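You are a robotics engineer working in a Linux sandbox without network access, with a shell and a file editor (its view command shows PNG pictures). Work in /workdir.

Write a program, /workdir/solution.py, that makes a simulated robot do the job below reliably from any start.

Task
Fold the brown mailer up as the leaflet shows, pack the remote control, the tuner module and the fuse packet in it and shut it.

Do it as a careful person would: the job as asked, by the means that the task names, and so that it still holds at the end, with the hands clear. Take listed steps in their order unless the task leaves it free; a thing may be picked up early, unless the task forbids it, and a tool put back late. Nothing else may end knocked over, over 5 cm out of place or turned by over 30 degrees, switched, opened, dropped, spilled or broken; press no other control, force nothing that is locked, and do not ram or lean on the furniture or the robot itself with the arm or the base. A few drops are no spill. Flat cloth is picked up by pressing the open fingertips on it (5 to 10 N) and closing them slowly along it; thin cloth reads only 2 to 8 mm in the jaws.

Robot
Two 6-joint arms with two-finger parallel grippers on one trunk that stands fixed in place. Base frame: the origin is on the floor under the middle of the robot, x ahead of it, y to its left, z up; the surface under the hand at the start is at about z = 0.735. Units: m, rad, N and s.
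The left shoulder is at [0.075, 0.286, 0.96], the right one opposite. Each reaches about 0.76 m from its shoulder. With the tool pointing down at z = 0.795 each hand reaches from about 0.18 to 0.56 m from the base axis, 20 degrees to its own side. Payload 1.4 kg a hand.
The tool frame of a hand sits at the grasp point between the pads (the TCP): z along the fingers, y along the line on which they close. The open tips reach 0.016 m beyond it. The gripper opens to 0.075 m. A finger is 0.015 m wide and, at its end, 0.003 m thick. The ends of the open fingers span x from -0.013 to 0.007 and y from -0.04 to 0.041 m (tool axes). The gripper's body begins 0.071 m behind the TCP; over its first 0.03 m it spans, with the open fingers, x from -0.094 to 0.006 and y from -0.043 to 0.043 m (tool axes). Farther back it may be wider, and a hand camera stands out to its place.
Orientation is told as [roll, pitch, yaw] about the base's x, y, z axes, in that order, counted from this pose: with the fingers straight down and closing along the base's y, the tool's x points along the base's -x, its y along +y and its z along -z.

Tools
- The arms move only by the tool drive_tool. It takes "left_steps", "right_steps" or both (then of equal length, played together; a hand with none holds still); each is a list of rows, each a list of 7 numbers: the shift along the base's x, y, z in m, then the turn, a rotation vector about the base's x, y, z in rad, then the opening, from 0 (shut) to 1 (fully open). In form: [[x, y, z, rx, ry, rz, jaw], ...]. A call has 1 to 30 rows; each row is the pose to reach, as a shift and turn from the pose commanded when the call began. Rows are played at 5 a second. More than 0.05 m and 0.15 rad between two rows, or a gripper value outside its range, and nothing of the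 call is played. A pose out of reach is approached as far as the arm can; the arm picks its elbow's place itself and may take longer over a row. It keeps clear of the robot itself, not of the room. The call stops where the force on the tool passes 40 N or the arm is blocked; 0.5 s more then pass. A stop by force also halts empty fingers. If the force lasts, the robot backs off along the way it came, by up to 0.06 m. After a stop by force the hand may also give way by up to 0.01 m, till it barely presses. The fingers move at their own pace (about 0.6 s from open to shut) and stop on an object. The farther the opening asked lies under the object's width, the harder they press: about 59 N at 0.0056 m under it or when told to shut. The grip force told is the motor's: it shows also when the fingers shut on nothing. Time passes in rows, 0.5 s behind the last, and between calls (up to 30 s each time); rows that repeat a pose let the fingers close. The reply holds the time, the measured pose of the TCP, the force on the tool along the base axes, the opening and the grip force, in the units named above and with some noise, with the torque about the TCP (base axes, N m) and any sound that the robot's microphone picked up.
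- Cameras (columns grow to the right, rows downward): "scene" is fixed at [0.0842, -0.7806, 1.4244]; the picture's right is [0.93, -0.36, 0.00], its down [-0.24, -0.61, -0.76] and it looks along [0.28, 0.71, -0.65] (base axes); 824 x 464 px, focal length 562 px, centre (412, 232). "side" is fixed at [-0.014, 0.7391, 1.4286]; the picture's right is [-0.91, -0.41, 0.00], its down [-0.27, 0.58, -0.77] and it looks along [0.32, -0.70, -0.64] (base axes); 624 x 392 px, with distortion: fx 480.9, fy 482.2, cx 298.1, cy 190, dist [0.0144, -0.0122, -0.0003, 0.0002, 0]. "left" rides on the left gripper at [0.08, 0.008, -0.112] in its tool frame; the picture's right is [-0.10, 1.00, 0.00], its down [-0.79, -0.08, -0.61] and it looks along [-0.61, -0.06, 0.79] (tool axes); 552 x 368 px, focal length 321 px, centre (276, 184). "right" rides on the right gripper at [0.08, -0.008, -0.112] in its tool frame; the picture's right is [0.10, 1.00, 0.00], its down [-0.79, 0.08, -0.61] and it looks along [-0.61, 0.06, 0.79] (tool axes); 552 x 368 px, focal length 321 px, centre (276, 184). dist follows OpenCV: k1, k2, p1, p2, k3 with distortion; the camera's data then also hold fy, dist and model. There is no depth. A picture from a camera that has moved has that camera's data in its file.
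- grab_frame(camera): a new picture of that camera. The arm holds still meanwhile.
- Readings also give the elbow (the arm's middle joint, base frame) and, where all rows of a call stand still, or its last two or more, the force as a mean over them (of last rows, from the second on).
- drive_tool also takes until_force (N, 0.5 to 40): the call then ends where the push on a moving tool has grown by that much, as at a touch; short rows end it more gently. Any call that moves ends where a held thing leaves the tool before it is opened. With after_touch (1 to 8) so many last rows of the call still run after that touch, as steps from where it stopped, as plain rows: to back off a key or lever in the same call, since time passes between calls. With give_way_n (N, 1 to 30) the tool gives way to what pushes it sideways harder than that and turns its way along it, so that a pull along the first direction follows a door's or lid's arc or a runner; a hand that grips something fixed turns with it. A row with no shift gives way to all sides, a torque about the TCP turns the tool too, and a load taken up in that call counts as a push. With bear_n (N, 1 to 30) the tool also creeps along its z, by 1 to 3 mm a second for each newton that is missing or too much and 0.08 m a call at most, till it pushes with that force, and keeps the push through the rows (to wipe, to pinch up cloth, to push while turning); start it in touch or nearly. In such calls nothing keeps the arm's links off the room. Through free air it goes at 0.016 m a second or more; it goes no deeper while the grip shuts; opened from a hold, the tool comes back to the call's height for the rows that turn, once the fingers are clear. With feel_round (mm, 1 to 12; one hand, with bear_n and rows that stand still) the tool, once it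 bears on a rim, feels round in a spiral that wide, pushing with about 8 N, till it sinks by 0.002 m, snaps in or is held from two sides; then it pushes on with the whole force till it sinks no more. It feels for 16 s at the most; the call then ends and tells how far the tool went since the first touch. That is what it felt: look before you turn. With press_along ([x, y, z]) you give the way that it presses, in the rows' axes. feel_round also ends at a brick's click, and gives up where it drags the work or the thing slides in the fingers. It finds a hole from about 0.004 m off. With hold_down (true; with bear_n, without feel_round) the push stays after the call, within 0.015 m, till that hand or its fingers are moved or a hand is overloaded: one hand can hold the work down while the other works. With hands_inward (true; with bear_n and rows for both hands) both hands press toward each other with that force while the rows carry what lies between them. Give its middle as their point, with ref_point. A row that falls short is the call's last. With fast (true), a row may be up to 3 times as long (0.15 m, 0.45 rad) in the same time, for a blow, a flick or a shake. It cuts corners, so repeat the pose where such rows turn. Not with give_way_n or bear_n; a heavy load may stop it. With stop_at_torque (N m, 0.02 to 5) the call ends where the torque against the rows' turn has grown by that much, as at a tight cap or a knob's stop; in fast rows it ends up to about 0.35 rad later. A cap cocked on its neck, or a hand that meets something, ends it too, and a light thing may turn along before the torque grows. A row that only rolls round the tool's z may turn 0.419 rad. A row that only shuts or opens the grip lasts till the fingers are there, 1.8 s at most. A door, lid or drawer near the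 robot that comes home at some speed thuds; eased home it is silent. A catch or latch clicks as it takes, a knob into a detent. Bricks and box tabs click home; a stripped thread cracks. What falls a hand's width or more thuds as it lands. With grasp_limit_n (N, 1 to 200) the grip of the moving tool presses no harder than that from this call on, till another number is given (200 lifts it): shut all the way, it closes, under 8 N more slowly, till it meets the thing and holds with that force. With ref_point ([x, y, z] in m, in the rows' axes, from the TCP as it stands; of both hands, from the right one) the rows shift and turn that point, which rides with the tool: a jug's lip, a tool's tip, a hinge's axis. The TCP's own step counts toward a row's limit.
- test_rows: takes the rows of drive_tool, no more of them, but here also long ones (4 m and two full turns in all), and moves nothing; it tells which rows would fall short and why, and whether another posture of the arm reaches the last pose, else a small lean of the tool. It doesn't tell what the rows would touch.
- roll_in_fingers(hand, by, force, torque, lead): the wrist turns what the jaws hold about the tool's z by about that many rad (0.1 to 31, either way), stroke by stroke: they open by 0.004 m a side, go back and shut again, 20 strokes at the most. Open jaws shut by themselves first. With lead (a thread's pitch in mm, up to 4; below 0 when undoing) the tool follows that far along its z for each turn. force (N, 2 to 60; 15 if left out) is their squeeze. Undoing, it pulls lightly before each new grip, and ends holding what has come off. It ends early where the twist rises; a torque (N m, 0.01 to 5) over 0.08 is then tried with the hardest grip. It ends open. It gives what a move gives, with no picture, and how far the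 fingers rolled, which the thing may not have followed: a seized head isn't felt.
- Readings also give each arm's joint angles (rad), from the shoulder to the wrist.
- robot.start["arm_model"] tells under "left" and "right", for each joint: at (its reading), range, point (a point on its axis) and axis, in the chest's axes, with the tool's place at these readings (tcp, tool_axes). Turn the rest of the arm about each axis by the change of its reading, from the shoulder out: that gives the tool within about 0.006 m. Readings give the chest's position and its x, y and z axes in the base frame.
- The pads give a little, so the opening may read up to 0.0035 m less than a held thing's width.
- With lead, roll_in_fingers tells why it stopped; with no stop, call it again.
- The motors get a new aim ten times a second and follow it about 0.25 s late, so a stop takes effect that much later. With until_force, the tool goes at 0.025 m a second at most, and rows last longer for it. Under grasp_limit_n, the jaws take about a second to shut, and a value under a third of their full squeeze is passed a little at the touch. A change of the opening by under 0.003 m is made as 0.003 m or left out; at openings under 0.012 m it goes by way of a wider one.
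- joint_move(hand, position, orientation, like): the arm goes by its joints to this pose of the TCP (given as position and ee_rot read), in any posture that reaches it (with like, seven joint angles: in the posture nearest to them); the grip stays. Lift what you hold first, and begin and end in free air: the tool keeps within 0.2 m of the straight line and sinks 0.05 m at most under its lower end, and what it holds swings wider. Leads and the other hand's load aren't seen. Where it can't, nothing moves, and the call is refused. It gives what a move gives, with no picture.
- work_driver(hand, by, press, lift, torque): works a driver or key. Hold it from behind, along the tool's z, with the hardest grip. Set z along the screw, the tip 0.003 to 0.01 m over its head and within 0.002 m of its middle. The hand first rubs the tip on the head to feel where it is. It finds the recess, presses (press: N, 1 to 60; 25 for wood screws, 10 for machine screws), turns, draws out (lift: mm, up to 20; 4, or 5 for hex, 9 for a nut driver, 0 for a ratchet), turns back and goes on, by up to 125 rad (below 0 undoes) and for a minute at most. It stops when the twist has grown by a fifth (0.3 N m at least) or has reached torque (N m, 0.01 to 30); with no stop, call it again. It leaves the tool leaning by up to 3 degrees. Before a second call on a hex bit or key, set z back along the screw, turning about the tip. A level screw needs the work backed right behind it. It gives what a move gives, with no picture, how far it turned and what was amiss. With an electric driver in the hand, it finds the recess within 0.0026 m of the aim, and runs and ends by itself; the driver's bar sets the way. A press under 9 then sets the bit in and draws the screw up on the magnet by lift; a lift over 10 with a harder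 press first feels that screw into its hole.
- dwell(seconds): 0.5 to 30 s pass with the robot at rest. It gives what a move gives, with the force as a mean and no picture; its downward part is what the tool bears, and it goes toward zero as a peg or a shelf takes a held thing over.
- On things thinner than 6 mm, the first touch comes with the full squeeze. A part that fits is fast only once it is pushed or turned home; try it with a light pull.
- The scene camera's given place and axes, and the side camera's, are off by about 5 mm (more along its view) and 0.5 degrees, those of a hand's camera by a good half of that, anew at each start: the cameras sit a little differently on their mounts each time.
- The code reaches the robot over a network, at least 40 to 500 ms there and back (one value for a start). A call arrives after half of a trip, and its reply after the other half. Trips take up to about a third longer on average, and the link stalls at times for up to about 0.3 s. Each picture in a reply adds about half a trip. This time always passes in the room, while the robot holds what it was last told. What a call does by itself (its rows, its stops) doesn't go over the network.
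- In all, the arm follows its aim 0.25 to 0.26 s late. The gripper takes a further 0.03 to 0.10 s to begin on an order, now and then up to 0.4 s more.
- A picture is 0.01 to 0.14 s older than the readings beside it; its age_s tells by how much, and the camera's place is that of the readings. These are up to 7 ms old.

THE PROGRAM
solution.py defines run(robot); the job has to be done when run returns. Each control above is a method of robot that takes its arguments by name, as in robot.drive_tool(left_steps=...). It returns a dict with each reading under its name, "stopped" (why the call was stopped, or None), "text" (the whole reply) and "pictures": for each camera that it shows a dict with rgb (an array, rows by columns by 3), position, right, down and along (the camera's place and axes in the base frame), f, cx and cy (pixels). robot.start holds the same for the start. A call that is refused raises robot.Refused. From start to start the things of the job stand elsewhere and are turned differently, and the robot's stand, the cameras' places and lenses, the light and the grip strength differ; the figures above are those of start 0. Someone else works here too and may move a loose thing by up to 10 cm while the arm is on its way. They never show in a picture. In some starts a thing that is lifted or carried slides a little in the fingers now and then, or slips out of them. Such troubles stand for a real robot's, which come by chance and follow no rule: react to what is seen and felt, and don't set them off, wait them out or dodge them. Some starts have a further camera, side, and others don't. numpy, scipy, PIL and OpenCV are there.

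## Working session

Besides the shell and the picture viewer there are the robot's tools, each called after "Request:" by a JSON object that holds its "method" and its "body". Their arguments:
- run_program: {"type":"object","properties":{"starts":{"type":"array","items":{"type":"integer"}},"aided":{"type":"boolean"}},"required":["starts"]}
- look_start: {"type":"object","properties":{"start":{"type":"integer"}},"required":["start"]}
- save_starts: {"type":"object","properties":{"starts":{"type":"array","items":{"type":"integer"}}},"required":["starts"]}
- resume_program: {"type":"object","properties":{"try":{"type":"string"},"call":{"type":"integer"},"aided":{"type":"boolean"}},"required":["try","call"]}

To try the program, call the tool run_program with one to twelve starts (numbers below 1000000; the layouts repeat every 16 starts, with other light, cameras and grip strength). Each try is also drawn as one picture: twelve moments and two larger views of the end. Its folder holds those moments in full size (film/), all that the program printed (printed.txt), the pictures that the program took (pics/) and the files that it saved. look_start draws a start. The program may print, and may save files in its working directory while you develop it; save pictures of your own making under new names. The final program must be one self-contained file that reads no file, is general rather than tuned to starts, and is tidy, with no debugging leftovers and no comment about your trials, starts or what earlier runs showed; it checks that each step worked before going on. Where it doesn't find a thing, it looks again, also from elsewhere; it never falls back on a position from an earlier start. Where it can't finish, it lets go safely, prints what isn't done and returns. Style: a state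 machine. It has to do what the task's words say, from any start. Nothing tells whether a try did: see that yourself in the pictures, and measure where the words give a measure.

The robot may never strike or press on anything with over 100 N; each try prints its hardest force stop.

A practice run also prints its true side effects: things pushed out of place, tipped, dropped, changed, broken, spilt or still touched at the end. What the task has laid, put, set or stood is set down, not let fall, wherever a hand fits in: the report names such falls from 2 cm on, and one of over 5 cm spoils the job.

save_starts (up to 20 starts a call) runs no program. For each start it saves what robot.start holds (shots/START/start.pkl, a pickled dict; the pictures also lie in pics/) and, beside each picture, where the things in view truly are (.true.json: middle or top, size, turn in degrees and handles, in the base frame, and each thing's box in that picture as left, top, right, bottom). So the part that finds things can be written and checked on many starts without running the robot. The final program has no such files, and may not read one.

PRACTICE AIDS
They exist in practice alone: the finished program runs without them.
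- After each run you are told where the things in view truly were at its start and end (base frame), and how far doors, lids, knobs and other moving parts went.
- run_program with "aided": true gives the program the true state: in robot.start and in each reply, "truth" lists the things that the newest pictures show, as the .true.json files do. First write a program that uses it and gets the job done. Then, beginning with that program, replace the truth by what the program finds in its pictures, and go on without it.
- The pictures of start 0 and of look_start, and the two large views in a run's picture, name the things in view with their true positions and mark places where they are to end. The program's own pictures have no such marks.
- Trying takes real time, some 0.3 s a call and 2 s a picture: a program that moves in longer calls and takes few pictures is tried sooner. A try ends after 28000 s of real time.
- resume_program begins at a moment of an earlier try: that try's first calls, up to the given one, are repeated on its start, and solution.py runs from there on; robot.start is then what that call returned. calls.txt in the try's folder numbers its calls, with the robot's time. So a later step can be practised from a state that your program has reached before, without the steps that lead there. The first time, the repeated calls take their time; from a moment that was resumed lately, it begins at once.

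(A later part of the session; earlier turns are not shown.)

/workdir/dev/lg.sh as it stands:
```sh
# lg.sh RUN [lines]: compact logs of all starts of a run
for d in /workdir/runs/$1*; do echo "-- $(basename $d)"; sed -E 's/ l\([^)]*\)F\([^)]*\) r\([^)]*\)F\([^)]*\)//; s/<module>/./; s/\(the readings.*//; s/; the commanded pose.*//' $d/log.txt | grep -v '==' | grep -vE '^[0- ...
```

```bash
cd /workdir/dev; cat sur.py st.py s1.py many.sh tl.py film.py tr.py an.py tab.py pv.py
```

```text
"""Surrogate physics for working out motions."""
import numpy as np,mujoco,cv2,pickle,json,glob,sys,os
exec(open('/workdir/dev/kin.py').read());exec(open('/workdir/dev/model.py').read())
LONG={'front':'front wall','back':'back wall','lid':'lid','flap':'tuck flap'}
for h in HANDS: LONG.update({h+' front ear':h+' front ear',h+' back ear':h+' back ear',h+' wing':h+' lid wing',h+' outer':h+' outer wall',h+' top':h+' wall top',h+' inner':h+' inner wall'})
ITEMS={'remote control':(.042,.146,.09,'.8 .8 .8'),'tuner module':(.046,.092,.05,'1 1 .9'),'fuse packet':(.04,.062,.02,'.2 .3 .8')}
def S(v): return ' '.join('%.5f'%x for x in np.ravel(v))
def layout(n):
    return {t['name']:t for f in sorted(glob.glob(f'/workdir/shots/{n%16}/pics/*.true.json')) for t in json.load(open(f))['things']}
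def xml(T,mu):
    c=T['brown mailer']['centre'];A=[];X=[];E=[];U=[]
    def panel(n):
        par,pt,ax,out=PANELS[n];o=out.copy()
        if 'ear' in n:o[:,0]+=np.sign(o[:,0])*.0011*(abs(o[:,0])>.12)
        if 'inner' in n:o[:,1]=np.clip(o[:,1],-.2435,.2435)
        A.append(f'<mesh name="{n}" vertex="{S([o+[0,0,.0011],o-[0,0,.0011]])}"/>');sg=np.append(np.sign(o.mean(0)[:2]),1)*1e-3;odd='ear' in n or 'wing' in n
        Bx=[(sg*(59,95,1.5),sg*(109,146,1.5))] if 'ear' in n else [(sg*(162,87,1.5),sg*(207,147,1.5))] if odd else [(o.min(0),o.max(0))]
        G=''.join(f'<geom type="box" pos="{S((a+b)/2)}" size="{S(abs(b-a)[:2]/2)} .0015" density="{0 if odd else 300}" friction="{mu[0]}" rgba=".8 .6 .4 1"/>' for a,b in Bx)+odd*f'<geom type="mesh" mesh="{n}" density="400" friction="{mu[0]}" rgba=".8 .6 .4 1"/>'
        j=f'<joint name="{n}" pos="{S(pt)}" axis="{S(ax)}" range="-.5 {2.12 if "top" in n or "inner" in n else 3.0 if "ear" in n or "wing" in n else 2.38}" damping=".002" armature="2e-5"/>' if par else '<freejoint name="box"/>'
        return f'<body gravcomp=".5" name="{n}" '+(f'pos="{c[0]} {c[1]} .746" euler="0 0 {np.radians(T["brown mailer"]["yaw"]+90)}"' if not par else '')+f'>{j}{G}'+''.join(panel(k) for k in PANELS if PANELS[k][0]==n)+'</body>'
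    B=panel('base')
    for h in HANDS:
        for a,b in(('outer','front'),('outer','back'),('wing','back')):X.append(f'<exclude body1="{h} {a}" body2="{b}"/>')
        ct=f'contype="{2 if h=="left" else 4}" conaffinity="{5 if h=="left" else 3}" mass="0" rgba="{".3 .4 .3" if h=="left" else ".3 .3 .45"} 1"';F=''
        for s in(1,-1):
            def ring(z,x0,x1,t):return[(x,s*y,z) for x in(x0,x1) for y in(0,t)]
            A.append(f'<mesh name="{h}t{s}" vertex="{S(np.array(ring(.0158,-.006,.007,.0022)+ring(-.018,-.02,.008,.0052))+[0,s*.0008,0])}"/><mesh name="{h}u{s}" vertex="{S(np.array(ring(-.018,-.02,.008,.005)+ring(-.055,-.045,.008,.021)+ring(-.07,-.05,.008,.021))+[0,s*.001,0])}"/>')
            F+=f'<body name="{h} finger{s}" gravcomp="1"><inertial pos="0 0 0" mass=".05" diaginertia="1e-5 1e-5 1e-5"/><joint name="{h}f{s}" type="slide" axis="0 {s} 0" range="-.002 .038" armature="2" damping="200"/><geom type="box" pos=".0005 {s*.0013} -.001" size=".0065 .0013 .017" friction="{mu[1]}" priority="1" {ct}/><geom type="mesh" mesh="{h}t{s}" friction="{mu[1]}" priority="1" {ct}/><geom type="box" pos="{-.001 if s>0 else -.03} {s*.003} -.068" size=".009 .017 .004" friction="{mu[1]}" priority="1" {ct}/><geom type="mesh" mesh="{h}u{s}" friction="{mu[1]}" priority="1" {ct}/></body>'
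        E.append(f'<joint joint1="{h}f1" joint2="{h}f-1" solref=".004 1"/>')
        def body(i,pos,ax,m,com,geo):return f'<body name="{h} link{i}" pos="{pos}" gravcomp="1"><inertial pos="{com}" mass="{m}" diaginertia=".002 .002 .002"/><joint name="{h}{i}" axis="{ax}" armature="{.032 if i<3 else .002}" solreffriction=".004 1" solimpfriction=".999 .999 .001"/>'+''.join(f'<geom {g} {ct}/>' for g in geo)
        B+=body(0,f'.06 {.3*SIDE[h]} .96','0 0 1',.2,'0 0 0',[])+body(1,'.02 0 0','0 1 0',1.47,'0 0 .132',['type="capsule" group="3" fromto="0 0 0 0 0 .264" size=".035"'])+body(2,'0 0 .264','0 1 0',.98,'.12 0 .03',['type="capsule" group="3" fromto=".04 0 .06 .245 0 .06" size=".035"'])+body(3,'.245 0 .06','0 1 0',.47,'0 0 -.05',['type="capsule" fromto="0 0 0 .07 0 -.074" size=".033"'])+body(4,'0 0 -.074','1 0 0',.4,'0 0 0',['type="cylinder" size=".033 .04"'])+body(5,'0 0 0','0 0 1',.4,'0 0 -.08',['type="cylinder" pos="0 0 -.05" size=".035 .02"'])
        B+=f'<body name="{h} palm" pos="-.044 0 -.1663" quat="0 0 1 0"><geom type="box" pos="-.044 0 -.086" size=".05 .044 .015" {ct}/><body name="{h} camera"><geom type="box" pos=".09 0 -.125" euler="0 -.66 0" size=".015 .015 .015" {ct}/><geom type="capsule" fromto="0 0 -.11 .08 0 -.125" size=".007" {ct}/></body>{F}</body>'+'</body>'*6
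        U+=[f'<position joint="{h}{i}" kp="{80 if i<3 else 10}" kv="{5 if i<3 else 1.5}"/>' for i in range(6)]+[f'<position joint="{h}f1" kp="40000" forcerange="-50 100"/>']
    for n,(w,l,m,col) in ITEMS.items():
        t=T[n];B+=f'<body name="{n}" pos="{S(t["centre"])}" euler="0 0 {np.radians(t["yaw"])}"><freejoint name="{n}"/><geom type="box" size="{w/2} {l/2} .008" mass="{m}" friction=".6" rgba="{col} 1"/></body>'
    return f'''<mujoco><compiler angle="radian"/><option timestep=".002" integrator="implicitfast" cone="elliptic" impratio="20" noslip_iterations="0"><flag multiccd="enable"/></option><default><geom solref=".005 1" solimp=".99 .999 .0005"/></default><asset>{"".join(A)}</asset><worldbody>
<geom type="box" pos="{c[0]+.08} {c[1]} .726" size=".235 .43 .02" friction="{mu[2]}" rgba=".45 .45 .45 1"/><geom type="box" pos="{c[0]+.3} 0 .7145" size=".456 .8 .02" rgba=".5 .4 .3 1"/>{B}</worldbody><contact>{"".join(X)}</contact><equality>{"".join(E)}</equality><actuator>{"".join(U)}</actuator></mujoco>'''
BALLS=np.array([(.092,0,-.128,.03),(0,.04,.005,.012),(0,-.04,.005,.012),(-.044,0,-.12,.04)]+[(x,y,-.06,.018) for x in(-.004,-.028,-.05) for y in(-.056,.056)]+[(x,y,-.086,.02) for x in(-.005,-.044,-.083) for y in(-.034,0,.034)])
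def balls(h,q):
    pts,ax,p,R=chain(h,q)
    return np.vstack([BALLS[:,:3]@R.T+p,pts[4],pts[4]+.07*ax[4],pts[3],.7*pts[3]+.3*pts[2]]),np.append(BALLS[:,3],[.04,.038,.045,.045])
def clearance(cmd):
    B={h:balls(h,cmd[h]) for h in HANDS};o={}
    for h,(P,r) in B.items():o[h+'-body']=min((np.hypot(np.maximum(P[:,0]-.14,0),np.maximum(abs(P[:,2]-.825)-.03,0))-r).min(),(np.hypot(P[:,0],P[:,1])-.06-r).min())
    (P,r),(Q,t)=B.values();o['arms']=(np.linalg.norm(P[:,None]-Q,axis=2)-r[:,None]-t).min()
    return o
class Sim:
    Refused=KeyError
    def __init__(s,n=0,mu=eval(os.environ.get('MU','(.75,.8,.75)')),k=float(os.environ.get('K',.6)),seed=0,click=.05,shift=None):
        T=layout(n);s.rng=np.random.default_rng(seed);s.k=k;s.click=click
        if shift is not None:
            d=np.array(shift)-T['brown mailer']['centre'][:2]
            for t in T.values():
                if 'centre' in t:t['centre'][:2]=(t['centre'][:2]+d).tolist()
        s.m=m=mujoco.MjModel.from_xml_string(xml(T,mu));s.d=d=mujoco.MjData(m)
        s.start=pickle.load(open(f'/workdir/shots/{n%16}/start.pkl','rb'))
        s.qa={h:m.joint(h+'0').qposadr[0] for h in HANDS};s.va={h:m.joint(h+'0').dofadr[0] for h in HANDS};s.ua={'left':0,'right':7}
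        s.cn=list(LONG);s.cq=np.array([m.joint(n).qposadr[0] for n in s.cn]);s.cv=np.array([m.joint(n).dofadr[0] for n in s.cn]);s.latched=set()
        s.cj=np.array([m.joint(n).id for n in s.cn]);s.peak=np.full(len(s.cn),.173)
        s.My=np.array([k*np.ptp(PANELS[n][3]@PANELS[n][2])*(2.9 if 'top' in n else 2.4) for n in s.cn]);m.dof_damping[s.cv]=.02*s.My
        s.cmd={};s.gap={};s.fr={h:1+.12*s.rng.standard_normal(6) for h in HANDS};s.frames=[];s.every=0;s.touch=set();s.views=[(-125,35,.55)];s.sound=''
        for h in HANDS:s.put(h,joints_from_reading(h,s.start[h+'_joint angles']),.075)
        s.hist=[];s.wait(.2);s.start.update(s.reply())
    def put(s,h,q,g):
        s.d.qpos[s.qa[h]:s.qa[h]+8]=[*q,g/2,g/2];s.d.ctrl[s.ua[h]:s.ua[h]+7]=[*q,g/2];s.cmd[h]=q;s.gap[h]=g;s.hist=[]
    def setbox(s,ang,rest=None,pose=None):
        for n,a in ang.items():
            i=s.cq[s.cn.index(n)];s.d.qpos[i]=np.radians(a);s.m.qpos_spring[i]=np.radians((rest or {}).get(n,a));s.peak[s.cn.index(n)]=.173+s.m.qpos_spring[i]/.55
        if pose is not None:s.d.qpos[:7]=[pose[0],pose[1],.746,np.cos(pose[2]/2),0,0,np.sin(pose[2]/2)]
    def q(s,h):return s.d.qpos[s.qa[h]:s.qa[h]+6].copy()
    def tick(s):
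        m,d=s.m,s.d;s.hist=(s.hist+[(dict(s.cmd),dict(s.gap))])[-8:];c,g=s.hist[0]
        for h in HANDS:
            u=s.ua[h];d.ctrl[u:u+6]=c[h];d.ctrl[u+6]+=np.clip((g[h]/2 if g[h]>1e-4 else -.002)-d.ctrl[u+6],-.00125,.00125);v=s.va[h]
            load=abs(d.actuator_force[u:u+6]+d.qfrc_gravcomp[v:v+6])
            m.dof_frictionloss[v:v+6]=(np.array([.73,.9,.9,.25,.2,.2])+np.array([0,.17,.17,0,0,0])*load)*s.fr[h]
        q=d.qpos[s.cq];r=m.qpos_spring[s.cq];o=q-r;s.peak=np.maximum(s.peak,abs(q));m.jnt_stiffness[s.cj]=s.My*np.interp(s.peak,[.3,1.2],[1,float(os.environ.get('SOFT',.42))])/(.09+.48*s.peak)
        m.qpos_spring[s.cq]=r+np.sign(o)*(np.maximum(abs(o)-.09-.48*abs(q),0)+.004*np.maximum(np.minimum(abs(o),.09+.48*abs(q))-.116-.333*abs(q),0))
        for h in HANDS:
            i=[s.cn.index(h+x) for x in(' outer',' top',' inner')];a=q[i];y=.098+.071*np.cos(a[0])+.007*np.cos(a[:2].sum())+.069*np.cos(a.sum())
            if a.sum()>4.3 and y>.088 and a[1]>1.3 and h not in s.latched:s.latched.add(h);s.sound+=' a click'
            if h in s.latched:m.qpos_spring[s.cq[i]]=np.pi/2;m.jnt_stiffness[s.cj[i]]=2.;m.dof_damping[s.cv[i]]=.02;m.dof_armature[s.cv[i]]=3e-4
        mujoco.mj_step(m,d,10)
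        for b in m.geom_bodyid[d.contact.geom]:
            n=[m.body(x).name for x in b]
            if any(w in n[0]+n[1] for w in('link','palm','camera')) or all('finger' in x for x in n):s.touch.add('/'.join(n))
        if s.every and round(d.time/.02)%round(s.every/.02)==0:s.snap()
    def wait(s,t):
        for _ in range(round(t/.02)):s.tick()
    def angles(s):return dict(zip(s.cn,np.degrees(s.d.qpos[s.cq])))
    def force(s,h):
        F=np.zeros(3);f=np.zeros(6)
        for i,c in enumerate(s.d.contact):
            for k,sg in((0,-1),(1,1)):
                if s.m.body(s.m.geom_bodyid[c.geom[k]]).name.startswith(h+' finger'):mujoco.mj_contactForce(s.m,s.d,i,f);F+=sg*c.frame.reshape(3,3).T@f[:3]
        return F
    def reply(s,stopped=None):
        r={'t':s.d.time,'stopped':stopped,'text':'t:'+('\nsound:'+s.sound if s.sound else '')+('\nTOUCH '+str(s.touch) if s.touch else '')};s.touch=set();s.sound=''
        for h in HANDS:
            q=s.q(h)+.0022*np.clip((s.cmd[h]-s.q(h))/.005,-1,1);k=SIDE[h]
            r.update({h+'_joint angles':[-k*q[0],q[1],0,q[2]+np.pi/2,q[3]+np.pi/2,k*q[4]+np.pi/2,k*q[5]],h+'_finger_gap':2*s.d.qpos[s.qa[h]+6],h+'_contact_force':s.force(h),h+'_gripper_force':0})
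        r['truth']=[{'name':'brown mailer '+LONG[n],'now':a} for n,a in s.angles().items()]
        for n,b in[('brown mailer','base')]+[(n,n) for n in ITEMS]:
            B=s.d.body(b);R=B.xmat.reshape(3,3);r['truth'].append({'name':n,'centre':(B.xpos+[0,0,.001*(b=='base')]).tolist(),'yaw':np.degrees(np.arctan2(R[1,0],R[0,0]))-90*(b=='base'),'tilt':np.degrees(np.arccos(min(R[2,2],1)))})
        return r
    def drive_tool(s,left_steps=None,right_steps=None,grasp_limit_n=None,**k):
        st={h:x for h,x in zip(HANDS,(left_steps,right_steps)) if x};P={h:fk(h,s.cmd[h]) for h in st};s.wait(.14);near={}
        if grasp_limit_n:
            for h in st:s.m.actuator_forcerange[s.ua[h]+6]=[-2*min(grasp_limit_n,50),100]
        for i in range(len(next(iter(st.values())))):
            a=dict(s.cmd);b={h:ik(h,P[h][0]+st[h][i][:3],rexp(st[h][i][3:6])@P[h][1]) for h in st}
            for h in st:
                if b[h] is None:b[h]=a[h];s.sound+=' out of reach'
                s.gap[h]=st[h][i][6]*.075
            for n,c in clearance({**a,**b}).items():
                if c<min(.012,near.get(n,(1,))[0]/1e3 if n in near else 1):near[n]=(round(c*1e3),i+1)
            for u in range(10):
                for h in st:s.cmd[h]=a[h]+(b[h]-a[h])*(u+1)/10
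                s.tick()
        if near:s.touch.add(str(near))
        s.wait(.5);r=s.reply();s.wait(.14);return r
    def joint_move(s,hand,position,orientation,**k):
        a=s.cmd[hand];b=ik(hand,np.array(position),Rot.from_euler('xyz',orientation).as_matrix()@DOWN)
        for u in range(25):s.cmd[hand]=a+(b-a)*(u+1)/25;s.tick()
        s.wait(.5);return s.reply()
    def dwell(s,seconds):s.wait(seconds);return s.reply()
    def test_rows(s,**k):return {'text':'','stopped':None}
    def grab_frame(s,camera):s.wait(.3);return {**s.reply(),'pictures':s.start['pictures']}
    def snap(s,tag=''):s.frames.append((s.d.qpos.copy(),'%.1f %s'%(s.d.time,tag)))
    def render(s,qpos,view,W=330,H=250,tag=''):
        m=s.m;d=mujoco.MjData(m);d.qpos[:]=qpos;mujoco.mj_kinematics(m,d);az,el=np.radians(view[:2])
        z=-np.array([np.cos(az)*np.cos(el),np.sin(az)*np.cos(el),np.sin(el)]);x=unit(np.cross(z,[0,0,1]));y=np.cross(z,x);C=qpos[:3]+(view[3] if len(view)>3 else [0,0,.06])-2*z*view[2]
        u,v=np.meshgrid(np.arange(W)-W/2,np.arange(H)-H/2);V=z+(u[...,None]*x+v[...,None]*y)/(2.3*W);g=np.zeros(W*H,np.int32);m.bvh_aabb[:m.body_bvhnum.sum(),3:]=3;D=np.zeros(W*H);N=np.zeros(W*H*3)
        mujoco.mj_multiRay(m,d,C,V.ravel(),np.array([1,1,1,0,0,0],np.uint8),1,-1,g,D,N,W*H,10.)
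        im=(m.geom_rgba[g,:3]*(.55+.6*np.clip(N.reshape(-1,3)@unit(-z+[.3,.2,.8]),-.3,1))[:,None]*255).clip(0,255);im[g<0]=230;im=im.reshape(H,W,3).astype(np.uint8);g=g.reshape(H,W)
        im[1:][g[1:]!=g[:-1]]//=2;im[:,1:][g[:,1:]!=g[:,:-1]]//=2;im=im[...,::-1].copy();cv2.putText(im,tag,(3,13),0,.45,(0,0,255),1);return im
    def film(s,name='/workdir/v.png',n=12,t0=0,t1=1e9,views=None,cols=4):
        F=[f for f in s.frames if t0<=float(f[1].split()[0])<=t1];views=views or s.views
        F=[F[i] for i in np.unique(np.linspace(0,len(F)-1,n).round().astype(int))]
        I=[s.render(q,v,tag=t) for q,t in F for v in views];I+=[I[0]*0]*(-len(I)%cols)
        cv2.imwrite(name,np.vstack([np.hstack(I[i:i+cols]) for i in range(0,len(I),cols)]))
if __name__=='__main__':
    import time
    for n in range(16):
        T=layout(n);c=np.array(T['brown mailer']['centre'][:2])
        print(n,c,[(k[:4],((T[k]['centre'][:2]-c)*1e3).round().astype(int).tolist(),T[k]['yaw']) for k in ITEMS if k in T])
    s=Sim(0);t=time.time();s.wait(2);print(time.time()-t);s.snap();s.setbox({'front':90,'back':90,'left back ear':90,'right outer':90,'right top':45,'right inner':45});s.snap();t=time.time();s.film(views=[(-125,35,.55),(-90,10,.9)]);print(time.time()-t)
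"""Runs the steps in the surrogate."""
from sur import *
import inspect,copy
for f in('vis','arm','ops','dbg'):exec(compile(open(f'/workdir/dev/{f}.py').read(),f,'exec'))
class J(Job):
    noise=0
    def find(s,n):t=s.rig.robot.T[n];return np.array(t['centre'][:2])+getattr(s,'offset',np.zeros(3))[:2],np.radians(t['yaw']+90)
    def pry(s,hands,hinge,inward,*a,**k):
        Job.pry(s,hands,hinge,inward,*a,**k);sim=s.rig.robot._r
        if inward[0] and sim.angles()['front']<3:sim.setbox({'front':24});s.rig.robot.dwell(seconds=.2)
    def see(s,*a,**k):
        r=s.rig.robot;g=s.rig;N=r._r.rng.standard_normal
        g.pose=r.pose()+s.noise*N(3)*[1e-3,1e-3,.005];s.angles.update({k:t['now']+s.noise*N() for k,t in r.T.items() if 'now' in t});note(g,inspect.stack()[1].function)
def setup(n=0,noise=0,out=sys.stdout,**k):
    sim=Sim(n,**k);sim.every=.2;g=Rig(Spy(sim,out));j=J(g);j.noise=noise;g.pose=g.robot.pose()
    for h,a in g.arms.items():a.errors[6:9]=noise*1e-3*sim.rng.standard_normal(3);g.resync(h)
    j.park(HANDS,0)
    return sim,g,j
"""s1.py LAYOUT FIRST LAST: runs these steps of seq.py in the surrogate, from the saved state before FIRST."""
from st import *
exec(open('/workdir/dev/seq.py').read())
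n=int(sys.argv[1]);names=list(STEPS);a=names.index(sys.argv[2]) if len(sys.argv)>2 else 0;b=names.index(sys.argv[3]) if len(sys.argv)>3 else len(names)-1
sim,g,j=setup(n,float(os.environ.get('NOISE',0)),seed=n)
MF=('qpos_spring','jnt_stiffness','dof_damping','actuator_forcerange');DF=('qpos','qvel','ctrl');SF=('cmd','gap','hist','peak','latched')
if a:
    M,D,t,Ss,g.arms,g.pose,jd=pickle.load(open(f'/tmp/st_{n}_{names[a]}.pkl','rb'));sim.d.time=t;sim.__dict__.update(Ss);j.__dict__.update(jd);sim.frames=[]
    for k in MF:getattr(sim.m,k)[:]=M[k]
    for k in DF:getattr(sim.d,k)[:]=D[k]
    g.take(g.robot.dwell(seconds=.1));g.robot.angles()
try:
    for i in range(a,b+1):
        exec(STEPS[names[i]],dict(globals(),H=getattr(j,'H',0),W=getattr(j,'W',0)))
        if i+1<len(names):pickle.dump(({k:getattr(sim.m,k).copy() for k in MF},{k:getattr(sim.d,k).copy() for k in DF},sim.d.time,{k:getattr(sim,k) for k in SF},g.arms,g.pose,{k:v for k,v in j.__dict__.items() if k not in('rig','go')}),open(f'/tmp/st_{n}_{names[i+1]}.pkl','wb'))
except Trouble as e:
    import traceback;print('TROUBLE',e,[f'{f.name}:{f.lineno}' for f in traceback.extract_tb(e.__traceback__) if f.filename=='ops'])
finally: pickle.dump(sim.frames,open(os.environ.get('FR','/tmp/frames.pkl'),'wb'))
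# many.sh "layouts" first last lines
for n in $1; do echo $n; done | xargs -P2 -I{} sh -c "OMP_NUM_THREADS=1 FR=/tmp/f{}.pkl python3 s1.py {} $2 $3 > /tmp/o{} 2>&1"
for n in $1; do echo "-- $n"; sed -E 's/ l\([^)]*\)F\([^)]*\) r\([^)]*\)F\([^)]*\)//; s/TOUCH //; s/["{}'"'"']//g' /tmp/o$n | tail -n ${4:-99} | cut -c1-150; done
from sur import *
s=Sim(8);a=sys.argv;last={};t=-9
for q,tag in pickle.load(open('/tmp/frames.pkl','rb')):
    T=float(tag.split()[0])
    if float(a[1])<=T<=float(a[2]) and T>=t+float(a[3])-.01:
        t=T;o=[];B=Rot.from_quat([*q[4:7],q[3]])
        for n,x in zip(s.cn,np.degrees(q[s.cq])):
            if abs(x-last.get(n,0))>2:last[n]=x;o.append((''.join(w[0] for w in n.split()) if ' ' in n else n)+'=%.0f'%x)
        for h in HANDS:
            p,R=fk(h,q[s.qa[h]:s.qa[h]+6]);p=B.inv().apply(p+.015*R[:,2]-q[:3])*1e3;g=q[s.qa[h]+6]*2e3
            if np.abs(np.append(p,g)-last.get(h,0)).max()>1.5:last[h]=np.append(p,g);o.append(h[0].upper()+'(%.0f,%.0f,%.0f|%.0f)'%(*p,g))
        print(t,'%.0f,%.0f,%.0f'%tuple(q[:3]*1e3-[0,0,746]),'%.0f,%.0f,%.0f'%tuple(B.as_euler('xyz',degrees=True)),*o)
from sur import *
s=Sim(int(os.environ.get('N',8)));s.frames=pickle.load(open('/tmp/frames.pkl','rb'));a=sys.argv
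s.film(t0=float(a[1]),t1=float(a[2]),n=int(a[3]),views=eval(a[4]) if len(a)>4 else [(-140,30,.5)])
import pickle,glob,sys,numpy as np
from kin import *
np.set_printoptions(precision=0,suppress=True,linewidth=200)
def load(f):
    o=[]
    with open(f,'rb') as p:
        while 1:
            try:o.append(pickle.load(p))
            except EOFError:return o
def calls(d):
    cmd={};q={}
    for n,k,r in load(d+'/log.pkl'):
        if n in('note','grab_frame','test_rows'):continue
        new={h:joints_from_reading(h,r[h+'_joint angles']) for h in HANDS}
        if n=='joint_move': cmd[k['hand']]=(np.array(k['position']),Rot.from_euler('xyz',k['orientation']).as_matrix()@DOWN)
        if n=='drive_tool':
            for h in HANDS:
                if h+'_steps' in k:
                    p0,R0=cmd[h];P=[(p0+s[:3],rexp(s[3:6])@R0) for s in k[h+'_steps']]
                    bad=r['stopped'] or 'out of reach' in r['text']
                    if not bad: yield h,q[h],np.array([ik(h,*cmd[h])]+[ik(h,*x) for x in P]),new[h],r
                    cmd[h]=fk(h,new[h]) if bad else P[-1]
        q=new
if __name__=='__main__':
  for d in sys.argv[1:]:
    for h,q0,C,q1,r in calls(d):
        pts,ax,p,R=chain(h,q1)
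        print('%3.0f'%r['t'],h[0],'cmd-q',(C[-1]-q1)*1e3,'last',(C[-1]-C[-2])*1e3,'moved',(q1-q0)*1e3,'g',gravity_torque(pts,ax,R)[1:5]*10,'z%.0f'%((p[2]-.761)*1e3),np.array(r['left_contact_force']),np.array(r['left_position'])*1e3)
"""an.py RUN t0 t1 names...: true angles at each call."""
from tr import *
S={'front':'front wall','back':'back wall','lid':'lid','flap':'tuck flap'}
for h in('left','right'):S.update({h[0]+k:h+' '+v for k,v in dict(fe='front ear',be='back ear',w='lid wing',o='outer wall',t='wall top',i='inner wall').items()})
a=sys.argv
for n,k,r in load('../runs/'+a[1]+'/log.pkl'):
    if n in('drive_tool','dwell') and float(a[2])<=r['t']<=float(a[3]):
        T={t['name'].replace('brown mailer ',''):t for t in r['truth']}
        print('%.0f'%r['t'],*['%s=%.1f'%(x,T[S[x]]['now']) for x in a[4:] if S[x] in T],'gap %.1f %.1f grip %.0f %.0f'%(r['left_finger_gap']*1e3,r['right_finger_gap']*1e3,r['left_gripper_force'],r['right_gripper_force']))
from tr import *
a=sys.argv
for n,k,r in load('../runs/'+a[1]+'/log.pkl'):
    if n=='drive_tool' and r['t']>float(a[2]):
      for h in HANDS:
        T={t['name'].replace('brown mailer ',''):t for t in r['truth']}
        if h+'_steps' not in k or any(h+' '+x not in T for x in('outer wall','wall top','inner wall')):continue
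        b=[T[h+' '+x]['now'] for x in('outer wall','wall top','inner wall')];A=np.radians(np.cumsum(b));L=np.array([71,6.9,71.9])
        if A[2]>4:print('%.0f'%r['t'],h[0],*b,'tab %.1f %.1f'%(98.2+L@np.cos(A),1.5+L@np.sin(A)),'F',*np.round(r[h+'_contact_force']).astype(int),'gap %.1f/%.1f'%(r[h+'_finger_gap']*1e3,k[h+'_steps'][-1][6]*75),round(r[h+'_gripper_force']),'CLICK'*('click' in r['text']),'stop'*bool(r['stopped']),*[T[x]['now'] for x in('front wall','back wall') if x in T])
"""pv.py RUN t1 t2 ...: the pictures taken nearest to these times."""
from tr import *
L=[(r.get('t'),k['camera'],r['pictures'][k['camera']]['rgb']) if n=='grab_frame' else (r.get('t'),None,None) for n,k,r in load('../runs/'+sys.argv[1]+'/log.pkl') if n!='note']
P=[];t=0
for T,c,im in L:
    t=T or t
    if c:P.append((t,c,im))
rows=[]
for t in map(float,sys.argv[2:]):
    row=[]
    for cam in('scene','left','right'):
        T,c,im=min((p for p in P if p[1]==cam),key=lambda p:abs(p[0]-t))
        im=cv2.resize(im[40:374,170:670] if cam=='scene' else im,(450,300),interpolation=cv2.INTER_AREA)[...,::-1].copy();cv2.putText(im,'%.0f %s'%(T,c),(4,14),0,.5,(0,255,255),1);row.append(im)
    rows.append(np.hstack(row))
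cv2.imwrite('../v.png',np.vstack(rows))
```

View /workdir/runs/030_start0/film.png

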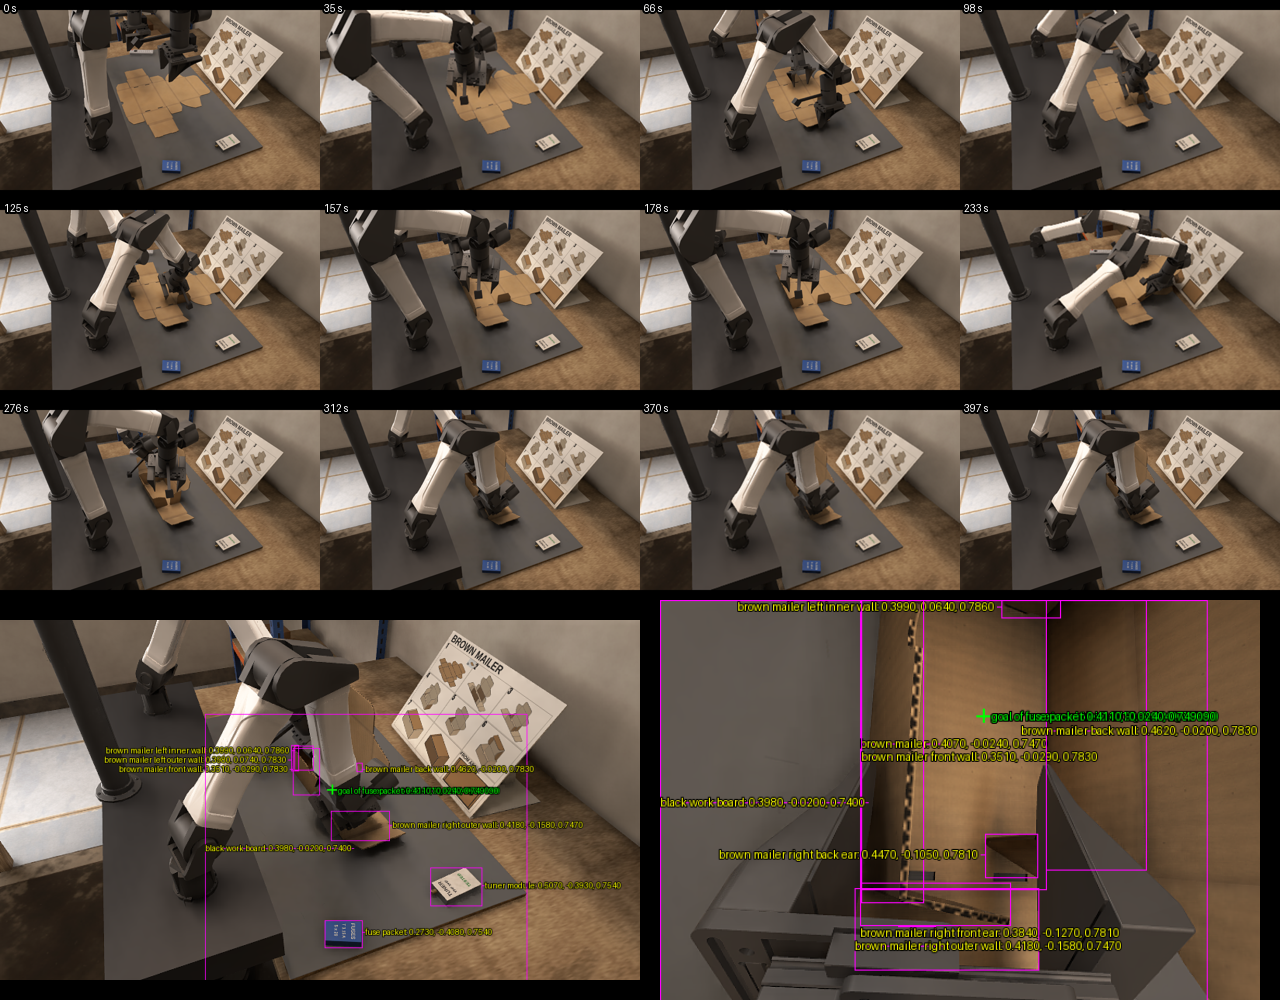

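```bash
cd /workdir/dev; sh lg.sh 030_start0; python3 tab.py 030_start0 0; sh lg.sh 030_start3; python3 tab.py 030_start3 0
```

```text
-- 030_start0
15 offset (5,11,0)
46 back_ear (368,-20,0) 0 rbe=23
57 back_ear (368,-20,0) 0 rbe=89
68 pry_side (368,-20,0) 0 ri=25 rt=4
91 back_ear (368,-20,0) 0 lbe=20
102 back_ear (368,-20,0) 0 lbe=89
114 pry_side (368,-20,0) 0 lt=4 li=24
127 front_wall (372,-18,0) -2 front=5
136 front_wall (372,-18,0) -2 front=23
148 front_wall (372,-18,0) -2 front=76
160 . (372,-18,0) -2 front=86
171 front_ear (372,-17,0) -2 rfe=90
181 . (372,-17,1) -2 front=76
189 . (373,-17,0) -2 front=86
200 front_ear (373,-18,0) -3 lfe=90
210 . (373,-21,0) -2 front=74 rfe=77
235 raise_back (384,-18,1) 0 lbe=70 back=30 rbe=70
242 raise_back (383,-17,0) 2 lbe=86 back=87 rbe=90
250 . (383,-18,1) 2 lbe=79
265 lift_side (384,-18,1) 1 lo=58 li=20
279 . (384,-18,0) 1 lo=34 lbe=88 rbe=85
291 clasp (384,-18,0) 1 front=92 rbe=117
301 . (400,-22,0) 3 front=88 back=92
311 ! stopped in row 7 (left hand): the held thing left the tool
315 roll_side (400,-22,0) 4 lo=90 lt=54 front=91 li=122
394 TROUBLE Trouble('the tabs do not click home') ['lock_side']
397 run (407,-24,0) 5 lt=72 li=102
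311 l 90.4 50.9 124.3 tab 86.8 5.1 F -1 1 2 gap 12.6/14.0 4  stop 91.2 91.2
312 l 90.4 52.5 123.2 tab 87.3 4.9 F -1 2 3 gap 12.2/14.0 3   91.2 91.2
320 l 90.1 67.2 112.7 tab 91.7 3.3 F 0 0 4 gap 9.4/9.7 5   91.2 91.2
325 l 89.5 72.0 101.7 tab 83.8 3.3 F -1 4 12 gap 17.9/17.0 4   91.2 91.2
330 l 90.0 67.8 112.2 tab 91.8 3.2 F 2 -2 2 gap 9.2/9.5 5   91.2 91.2
335 l 89.5 72.1 101.5 tab 83.6 3.3 F -2 3 13 gap 17.7/17.0 2   91.2 91.2
340 l 90.1 68.9 111.1 tab 91.8 3.1 F 2 -2 2 gap 9.2/9.9 6   91.1 91.1
345 l 89.9 69.5 109.1 tab 90.0 3.1 F 0 4 12 gap 17.3/17.0 1   91.1 91.1
350 l 90.0 68.1 111.9 tab 91.8 3.2 F 2 -1 1 gap 9.2/9.6 7   91.1 91.2
354 l 89.5 71.9 101.9 tab 83.9 3.3 F -2 4 10 gap 17.7/17.0 3   91.2 91.2
360 l 90.0 68.1 111.8 tab 91.7 3.2 F 1 -2 1 gap 9.2/9.3 7   91.2 91.2
364 l 89.5 72.0 101.8 tab 83.9 3.3 F -2 4 10 gap 17.7/17.0 3   91.2 91.2
370 l 90.0 68.5 110.6 tab 90.7 3.1 F 0 -1 3 gap 10.5/10.1 1   91.1 91.2
374 l 89.5 72.5 100.9 tab 83.4 3.3 F -1 3 12 gap 17.9/17.0 3   91.1 91.2
380 l 90.1 68.9 111.1 tab 91.8 3.1 F 1 -2 1 gap 9.4/9.7 7   91.1 91.1
384 l 89.9 69.5 109.1 tab 90.0 3.1 F -1 2 9 gap 17.3/17.0 0   91.1 91.1
390 l 90.1 67.7 112.3 tab 91.8 3.2 F 1 -2 0 gap 9.2/9.0 10   91.1 91.2
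394 l 89.5 72.3 101.2 tab 83.5 3.3 F -1 5 12 gap 17.9/17.0 4   91.0 91.2
-- 030_start3
14 offset (2,11,0)
32 back_ear (362,100,0) 0 lbe=23
42 back_ear (362,100,0) 0 lbe=89
52 pry_side (362,100,0) 0 lt=5 li=23
73 back_ear (362,100,0) 0 rbe=17
83 back_ear (362,100,0) 0 rbe=89
94 pry_side (362,100,0) 0 rt=6 ri=19
106 front_wall (367,98,0) 2 
113 front_wall (369,97,0) 4 front=5
121 front_wall (370,97,0) 4 front=22
129 front_wall (370,97,0) 4 front=29
141 front_wall (370,97,0) 4 front=76
152 . (370,97,0) 4 front=87
162 front_ear (371,96,0) 3 lfe=90
171 . (369,95,0) 3 front=72
178 . (370,95,0) 2 front=86
184 ! stopped in row 25 (right hand): the held thing left the tool
189 front_ear (369,96,0) 2 rfe=94
198 . (370,99,0) 2 lfe=80 front=71
222 raise_back (386,100,1) -1 lbe=69 back=26 rbe=70
240 raise_back (386,102,0) -1 back=38
246 raise_back (384,102,0) -1 lbe=86 back=86 rbe=88
253 . (384,102,0) -1 rbe=78
267 lift_side (384,103,1) -1 ro=52
280 . (384,103,0) -1 ro=33 rbe=90
292 clasp (387,104,0) -2 lbe=114 front=92
301 . (390,105,0) -3 back=89
311 ! stopped in row 8 (right hand): the held thing left the tool
314 roll_side (392,108,0) -4 rt=51 ri=123 ro=90 rfe=90 lbe=117 front=89
319 ! stopped in row 20 (right hand): the held thing left the tool
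321 ! stopped in row 1 (right hand): the held thing left the tool
337 !  heard: click, click
345 . (395,110,0) -4 rt=89 ri=90 lbe=89
360 lift_side (395,111,0) -4 lo=45 lfe=84 li=20
369 ! stopped in row 8 (left hand): the held thing left the tool
373 roll_side (395,111,0) -5 lo=90 lfe=90 lt=52 li=123
377 ! stopped in row 19 (left hand): the held thing left the tool
384 !  heard: click, click
392 . (396,110,0) -5 lt=89 li=90
414 pack (394,110,0) -5 
436 pack (394,110,0) -5 
444 TROUBLE Trouble('the right hand does not reach [0.39  0.122 0.846]') ['pack', 'go', 'move', 'stretch', 'joints']
446 run (394,110,0) -5 
311 r 90.3 49.3 123.6 tab 84.1 5.6 F 1 2 0 gap 15.1/14.0 1  stop 89.5 89.8
312 r 90.3 49.8 123.4 tab 84.4 5.5 F -1 -2 1 gap 15.1/14.0 0   89.2 90.2
319 r 89.8 69.2 107.7 tab 87.9 3.2 F 1 0 3 gap 13.0/9.7 0  stop 87.4 91.1
321 r 89.9 69.1 109.9 tab 90.5 3.1 F 0 -1 2 gap 10.3/9.7 2  stop 86.6 89.3
322 r 90.0 69.0 111.1 tab 91.9 3.1 F 2 4 2 gap 8.4/9.7 44   86.6 89.3
327 r 89.9 69.8 108.5 tab 89.6 3.0 F -2 -4 10 gap 17.5/17.0 1   86.1 90.1
332 r 90.0 69.2 110.8 tab 91.7 3.1 F 2 3 1 gap 9.2/9.5 7   85.2 90.8
337 r 89.7 90.0 90.3 tab 91.7 0.6 F -1 -1 9 gap 17.3/17.0 0 CLICK  87.7 91.1
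371 r 89.9 89.7 90.2 tab 91.2 0.6 F 0 -1 9 gap 17.3/17.0 0   89.8
377 l 89.9 69.2 109.8 tab 90.5 3.1 F 0 -1 0 gap 10.5/9.7 2  stop 87.9 89.6
379 l 89.9 69.3 109.6 tab 90.4 3.1 F 1 -1 2 gap 13.0/9.7 0   87.4 89.6
379 r 89.9 89.6 90.2 tab 91.0 0.7 F 0 -1 9 gap 17.3/17.0 0   87.4 89.6
384 l 89.9 89.5 90.6 tab 91.4 0.7 F -1 1 8 gap 16.7/17.0 0 CLICK  89.4 89.6
386 l 89.6 89.0 90.4 tab 90.5 0.8 F 0 0 -1 gap 40.2/40.0 0   89.4
386 r 89.6 89.4 90.0 tab 90.5 0.7 F 1 1 -1 gap 40.0/40.0 0   89.4
390 l 89.6 89.0 90.4 tab 90.5 0.8 F -2 -2 0 gap 75.1/75.0 0  
390 r 89.6 89.4 90.0 tab 90.5 0.7 F 2 2 0 gap 74.8/75.0 0  
393 l 89.6 89.0 90.4 tab 90.5 0.8 F -2 -1 0 gap 75.1/75.0 0  
405 l 89.6 89.0 90.4 tab 90.5 0.8 F -1 1 -1 gap 41.3/36.0 54   89.4 89.6
410 l 89.6 88.9 90.5 tab 90.5 0.8 F 1 -1 0 gap 50.2/50.0 0   89.2 89.2
412 l 89.6 88.9 90.5 tab 90.5 0.8 F 1 0 -1 gap 75.1/75.0 0  
416 r 89.6 89.2 90.2 tab 90.5 0.8 F -1 0 1 gap 74.8/75.0 0  
426 r 89.6 89.2 90.2 tab 90.5 0.8 F -3 -5 -3 gap 45.1/40.0 53   89.2 89.2
431 r 89.6 89.2 90.3 tab 90.7 0.8 F 2 3 -1 gap 54.3/54.0 0   89.0 89.3
434 r 89.6 89.2 90.3 tab 90.7 0.8 F 2 2 1 gap 75.1/75.0 0  
437 r 89.6 89.2 90.3 tab 90.7 0.8 F 0 1 2 gap 75.1/75.0 0  
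444 r 89.6 89.2 90.3 tab 90.7 0.8 F 0 0 -2 gap 38.9/34.0 54   89.1
```

```bash
cd /workdir/dev; for r in 023 024 025 026; do echo $r; python3 tab.py ${r}_start8 0 | awk '{$NF="";print}' | cut -c1-75 | head -34; done
```

```text
023
261 r 90.4 50.7 124.2 tab 86.4 5.2 F -1 1 2 gap 12.9/14.0 6 stop 86.9 
262 r 90.4 52.3 123.1 tab 86.9 5.0 F -2 0 3 gap 12.7/14.0 4 86.9 
265 r 89.5 72.2 101.0 tab 83.1 3.3 F -1 -1 22 gap 17.8/18.0 1 87.4 
267 r 89.8 69.5 108.4 tab 89.1 3.1 F 1 1 22 gap 11.1/10.5 6 87.8 
270 r 89.8 69.5 108.5 tab 89.2 3.1 F 1 4 19 gap 11.1/10.5 5 87.8 
272 r 89.8 69.8 108.2 tab 89.2 3.1 F -1 -2 19 gap 15.1/15.0 0 87.8 
273 r 89.9 69.2 109.7 tab 90.4 3.1 F -2 -1 6 gap 10.5/9.8 6 stop 88.1 
275 r 90.0 69.0 110.7 tab 91.4 3.1 F -1 0 5 gap 9.7/9.8 2 stop 88.1 
276 r 90.0 69.2 110.5 tab 91.4 3.1 F 1 1 20 gap 9.6/9.8 1 88.1 
280 r 89.9 69.8 109.8 tab 91.2 3.0 F 0 1 18 gap 9.6/9.8 1 88.1 
281 r 89.7 70.5 104.8 tab 85.8 3.2 F 0 -3 20 gap 15.0/15.0 1 88.2 
283 r 90.0 80.3 100.0 tab 91.8 1.8 F -3 0 6 gap 8.8/9.1 33 CLICK stop 88.4 
286 r 90.0 82.1 98.2 tab 91.7 1.5 F -1 0 19 gap 9.6/9.1 4 88.5 
289 r 89.7 87.6 92.8 tab 91.8 0.9 F 1 1 17 gap 9.6/9.1 3 88.5 
290 r 90.1 89.4 91.0 tab 91.8 0.7 F -1 -3 19 gap 14.6/15.0 0 88.5 
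292 r 90.3 90.0 90.4 tab 91.8 0.6 F 1 0 20 gap 9.0/8.4 33 88.5 
295 r 90.2 90.0 90.4 tab 91.8 0.6 F 3 2 16 gap 9.0/8.4 33 88.5 
297 r 89.8 90.5 89.7 tab 91.5 0.6 F 1 -1 19 gap 15.1/15.0 1 88.5 
299 r 90.0 90.5 89.9 tab 91.8 0.5 F 1 1 20 gap 8.8/7.7 35 88.5 
302 r 89.6 90.5 89.9 tab 91.8 0.6 F 2 3 16 gap 8.8/7.7 35 88.5 
303 r 89.7 90.5 89.2 tab 90.9 0.6 F 0 -2 19 gap 15.0/15.0 1 88.5 
305 r 89.6 90.4 89.0 tab 90.5 0.6 F -2 -2 1 gap 39.6/40.0 0 88.5 
307 r 89.7 88.8 91.7 tab 91.9 0.8 F 4 5 -2 gap 8.6/0.0 60 88.6 
024
266 r 90.4 54.5 122.1 tab 88.3 4.7 F -2 6 7 gap 15.0/14.0 0 87.0 
268 r 90.3 56.8 120.4 tab 88.9 4.4 F -1 6 18 gap 14.8/14.0 0 87.0 
270 r 89.8 69.6 108.1 tab 88.9 3.1 F 0 8 24 gap 15.0/14.0 0 87.3 
273 r 89.8 70.1 107.6 tab 88.8 3.0 F -2 -1 25 gap 15.3/14.0 1 87.4 
276 r 90.0 69.5 110.5 tab 91.7 3.0 F -1 2 6 gap 9.2/9.1 3 stop 87.6 
277 r 90.0 69.5 110.6 tab 91.9 3.0 F 2 4 22 gap 9.1/9.1 2 87.6 
280 r 89.9 69.9 110.1 tab 91.7 3.0 F 1 3 20 gap 9.1/9.1 2 87.6 
282 r 90.0 69.5 110.5 tab 91.7 3.0 F 1 2 22 gap 9.2/9.1 3 88.0 
283 r 90.0 69.5 110.5 tab 91.7 3.0 F -1 2 5 gap 9.2/9.1 3 stop 88.0 
286 r 90.0 69.6 110.4 tab 91.7 3.0 F 1 2 20 gap 9.2/9.1 3 88.0 
289 r 89.9 69.3 109.6 tab 90.4 3.1 F 3 3 22 gap 10.1/9.1 6 88.3 
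292 r 89.9 69.3 109.6 tab 90.4 3.1 F 4 4 20 gap 10.0/9.1 6 88.3 
294 r 89.9 69.4 109.5 tab 90.4 3.1 F -2 -2 12 gap 17.2/17.0 0 88.3 
295 r 89.4 62.5 94.8 tab 64.4 9.7 F -2 -3 3 gap 40.2/40.0 0 88.4 
297 r 89.9 65.3 111.4 tab 87.8 3.6 F 1 3 9 gap 13.0/14.0 0 88.8 
325 l 90.3 54.9 121.0 tab 87.4 4.7 F 0 0 0 gap 12.3/14.0 3 
326 l 90.3 55.4 120.8 tab 87.7 4.6 F -2 1 0 gap 12.3/14.0 
326 r 89.9 66.4 110.4 tab 87.9 3.5 F 0 0 5 gap 13.1/14.0 
328 l 90.4 57.6 122.0 tab 91.9 4.3 F -1 -1 6 gap 8.2/9.3 
330 l 90.4 57.6 121.9 tab 91.7 4.3 F -4 -2 14 gap 8.2/9.3 
333 l 90.4 58.3 121.3 tab 91.8 4.2 F -5 0 20 gap 8.2/9.3 
336 l 90.4 69.5 110.5 tab 91.7 3.0 F -2 2 14 gap 14.0/13.0 
338 l 90.0 69.7 110.3 tab 91.7 3.0 F -1 0 8 gap 9.2/9.1 6 
340 l 89.9 69.8 110.2 tab 91.7 3.0 F 1 -3 21 gap 9.1/9.1 
340 r 89.8 67.2 109.8 tab 88.1 3.4 F 0 0 3 gap 13.0/14.0 
342 l 89.9 70.6 109.5 tab 91.8 2.9 F 0 -2 19 gap 9.1/9.1 
345 l 90.0 69.2 109.3 tab 89.9 3.1 F -1 0 22 gap 10.5/9.1 
347 l 89.9 69.3 109.4 tab 90.1 3.1 F -1 -2 21 gap 10.3/9.1 
350 l 89.9 70.7 109.4 tab 91.8 2.9 F 0 -2 20 gap 9.4/9.1 
352 l 89.9 71.8 108.3 tab 91.8 2.8 F 0 1 8 gap 9.2/9.1 5 
354 l 89.9 71.8 108.2 tab 91.6 2.8 F -1 -1 19 gap 9.4/9.1 
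354 r 89.8 67.7 109.2 tab 87.9 3.4 F 1 0 4 gap 13.0/14.0 
356 l 90.0 69.4 109.4 tab 90.2 3.0 F -4 3 15 gap 17.4/17.0 
357 l 90.4 67.2 90.9 tab 65.0 8.2 F -3 4 6 gap 40.6/40.0 
025
265 r 90.4 53.5 122.7 tab 87.9 4.8 F -1 3 5 gap 16.9/17.0 2 87.2 
268 r 90.3 57.2 120.2 tab 89.1 4.4 F -2 5 21 gap 16.6/17.0 0 87.2 
270 r 90.1 64.4 114.1 tab 90.1 3.6 F -2 4 20 gap 16.6/17.0 0 87.3 
273 r 89.9 69.2 109.8 tab 90.5 3.1 F -2 5 21 gap 16.6/17.0 0 87.4 
276 r 89.9 69.5 109.5 tab 90.5 3.0 F 1 5 19 gap 16.5/17.0 0 87.4 
279 r 89.8 69.6 109.3 tab 90.4 3.0 F -1 3 20 gap 16.5/17.0 0 87.4 
282 r 89.8 69.6 109.2 tab 90.2 3.0 F 0 4 19 gap 16.4/17.0 0 87.4 
284 r 89.8 69.7 109.0 tab 90.1 3.0 F -1 4 20 gap 16.4/17.0 0 87.5 
287 r 89.9 69.3 109.5 tab 90.2 3.1 F -2 3 20 gap 17.9/17.0 7 87.7 
290 r 90.0 69.8 110.3 tab 91.8 3.0 F -1 5 20 gap 18.5/17.0 11 87.8 
292 r 89.9 69.6 109.4 tab 90.5 3.0 F -2 0 6 gap 16.6/17.0 0 stop 87.8 
295 r 89.8 70.0 109.1 tab 90.6 3.0 F 0 2 9 gap 16.6/17.0 0 87.8 
296 r 89.9 69.2 109.8 tab 90.5 3.1 F -1 -2 2 gap 40.3/40.0 1 87.8 
298 r 89.8 67.8 109.0 tab 87.8 3.4 F 1 2 7 gap 13.3/14.0 0 88.3 
026
268 r 88.7 76.6 83.9 tab 67.6 7.0 F -2 -2 18 gap 33.7/34.0 1 87.7 
269 r 88.7 76.3 84.2 tab 67.6 7.1 F -3 -3 9 gap 33.8/34.0 2 87.8 
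272 r 90.0 67.6 111.4 tab 90.6 3.2 F 2 1 0 gap 10.5/9.6 2 88.8 
274 r 90.0 69.4 110.6 tab 91.7 3.0 F 0 -1 14 gap 9.4/9.6 7 88.8 
277 r 90.0 69.5 110.5 tab 91.7 3.0 F -1 -1 19 gap 9.4/9.6 7 88.8 
279 r 90.0 72.7 107.3 tab 91.6 2.7 F 1 1 -1 gap 9.7/9.6 0 88.5 
281 r 89.9 74.0 106.2 tab 91.8 2.5 F 2 1 11 gap 9.7/9.6 1 88.6 
284 r 89.7 83.3 97.0 tab 91.7 1.4 F 0 0 19 gap 9.7/9.6 0 CLICK 88.8 
287 r 90.3 89.9 90.4 tab 91.7 0.6 F -1 -2 10 gap 16.9/17.0 1 89.0 
289 r 89.6 89.2 90.2 tab 90.5 0.8 F -1 -2 1 gap 40.6/40.0 1 89.0 
291 r 89.6 89.3 90.3 tab 90.8 0.7 F 1 2 9 gap 14.3/14.0 0 89.1 
318 l 90.4 51.7 123.3 tab 86.5 5.1 F 0 1 0 gap 12.9/14.0 4 
318 l 90.4 52.3 123.0 tab 86.8 5.0 F -3 1 0 gap 12.7/14.0 
318 r 89.8 89.2 90.2 tab 90.5 0.7 F 0 0 5 gap 14.3/14.0 
324 l 89.1 91.5 69.6 tab 68.1 4.8 F -1 1 13 gap 33.5/34.0 0 
325 l 89.4 91.2 69.7 tab 67.8 4.7 F -2 1 6 gap 33.5/34.0 1 
327 l 89.9 69.1 109.9 tab 90.5 3.1 F 2 -3 3 gap 10.1/9.6 4 
329 l 89.8 75.7 104.5 tab 91.8 2.3 F -1 0 4 gap 9.6/9.6 2 stop 
330 l 89.8 76.2 104.0 tab 91.8 2.3 F 0 -2 7 gap 9.6/9.6 1 
330 r 89.8 89.2 90.3 tab 90.7 0.7 F 1 1 4 gap 14.3/14.0 0 
333 l 89.7 80.9 99.4 tab 91.8 1.7 F 0 -1 16 gap 9.6/9.6 1 CLICK 
336 l 89.7 90.2 90.1 tab 91.7 0.6 F -2 0 12 gap 16.6/17.0 0 
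338 l 89.6 89.7 89.7 tab 90.5 0.7 F -2 1 2 gap 39.6/40.0 0 
340 l 89.6 89.7 89.8 tab 90.7 0.7 F 1 -3 7 gap 14.2/14.0 0 
342 l 89.6 89.6 89.8 tab 90.5 0.7 F 0 -1 -3 gap 39.6/40.0 
342 r 89.6 89.2 90.2 tab 90.5 0.8 F 0 0 -1 gap 40.3/40.0 
345 l 89.6 89.6 89.8 tab 90.5 0.7 F -2 0 -1 gap 39.6/40.0 
345 r 89.6 89.2 90.2 tab 90.5 0.8 F -3 0 1 gap 40.3/40.0 
```

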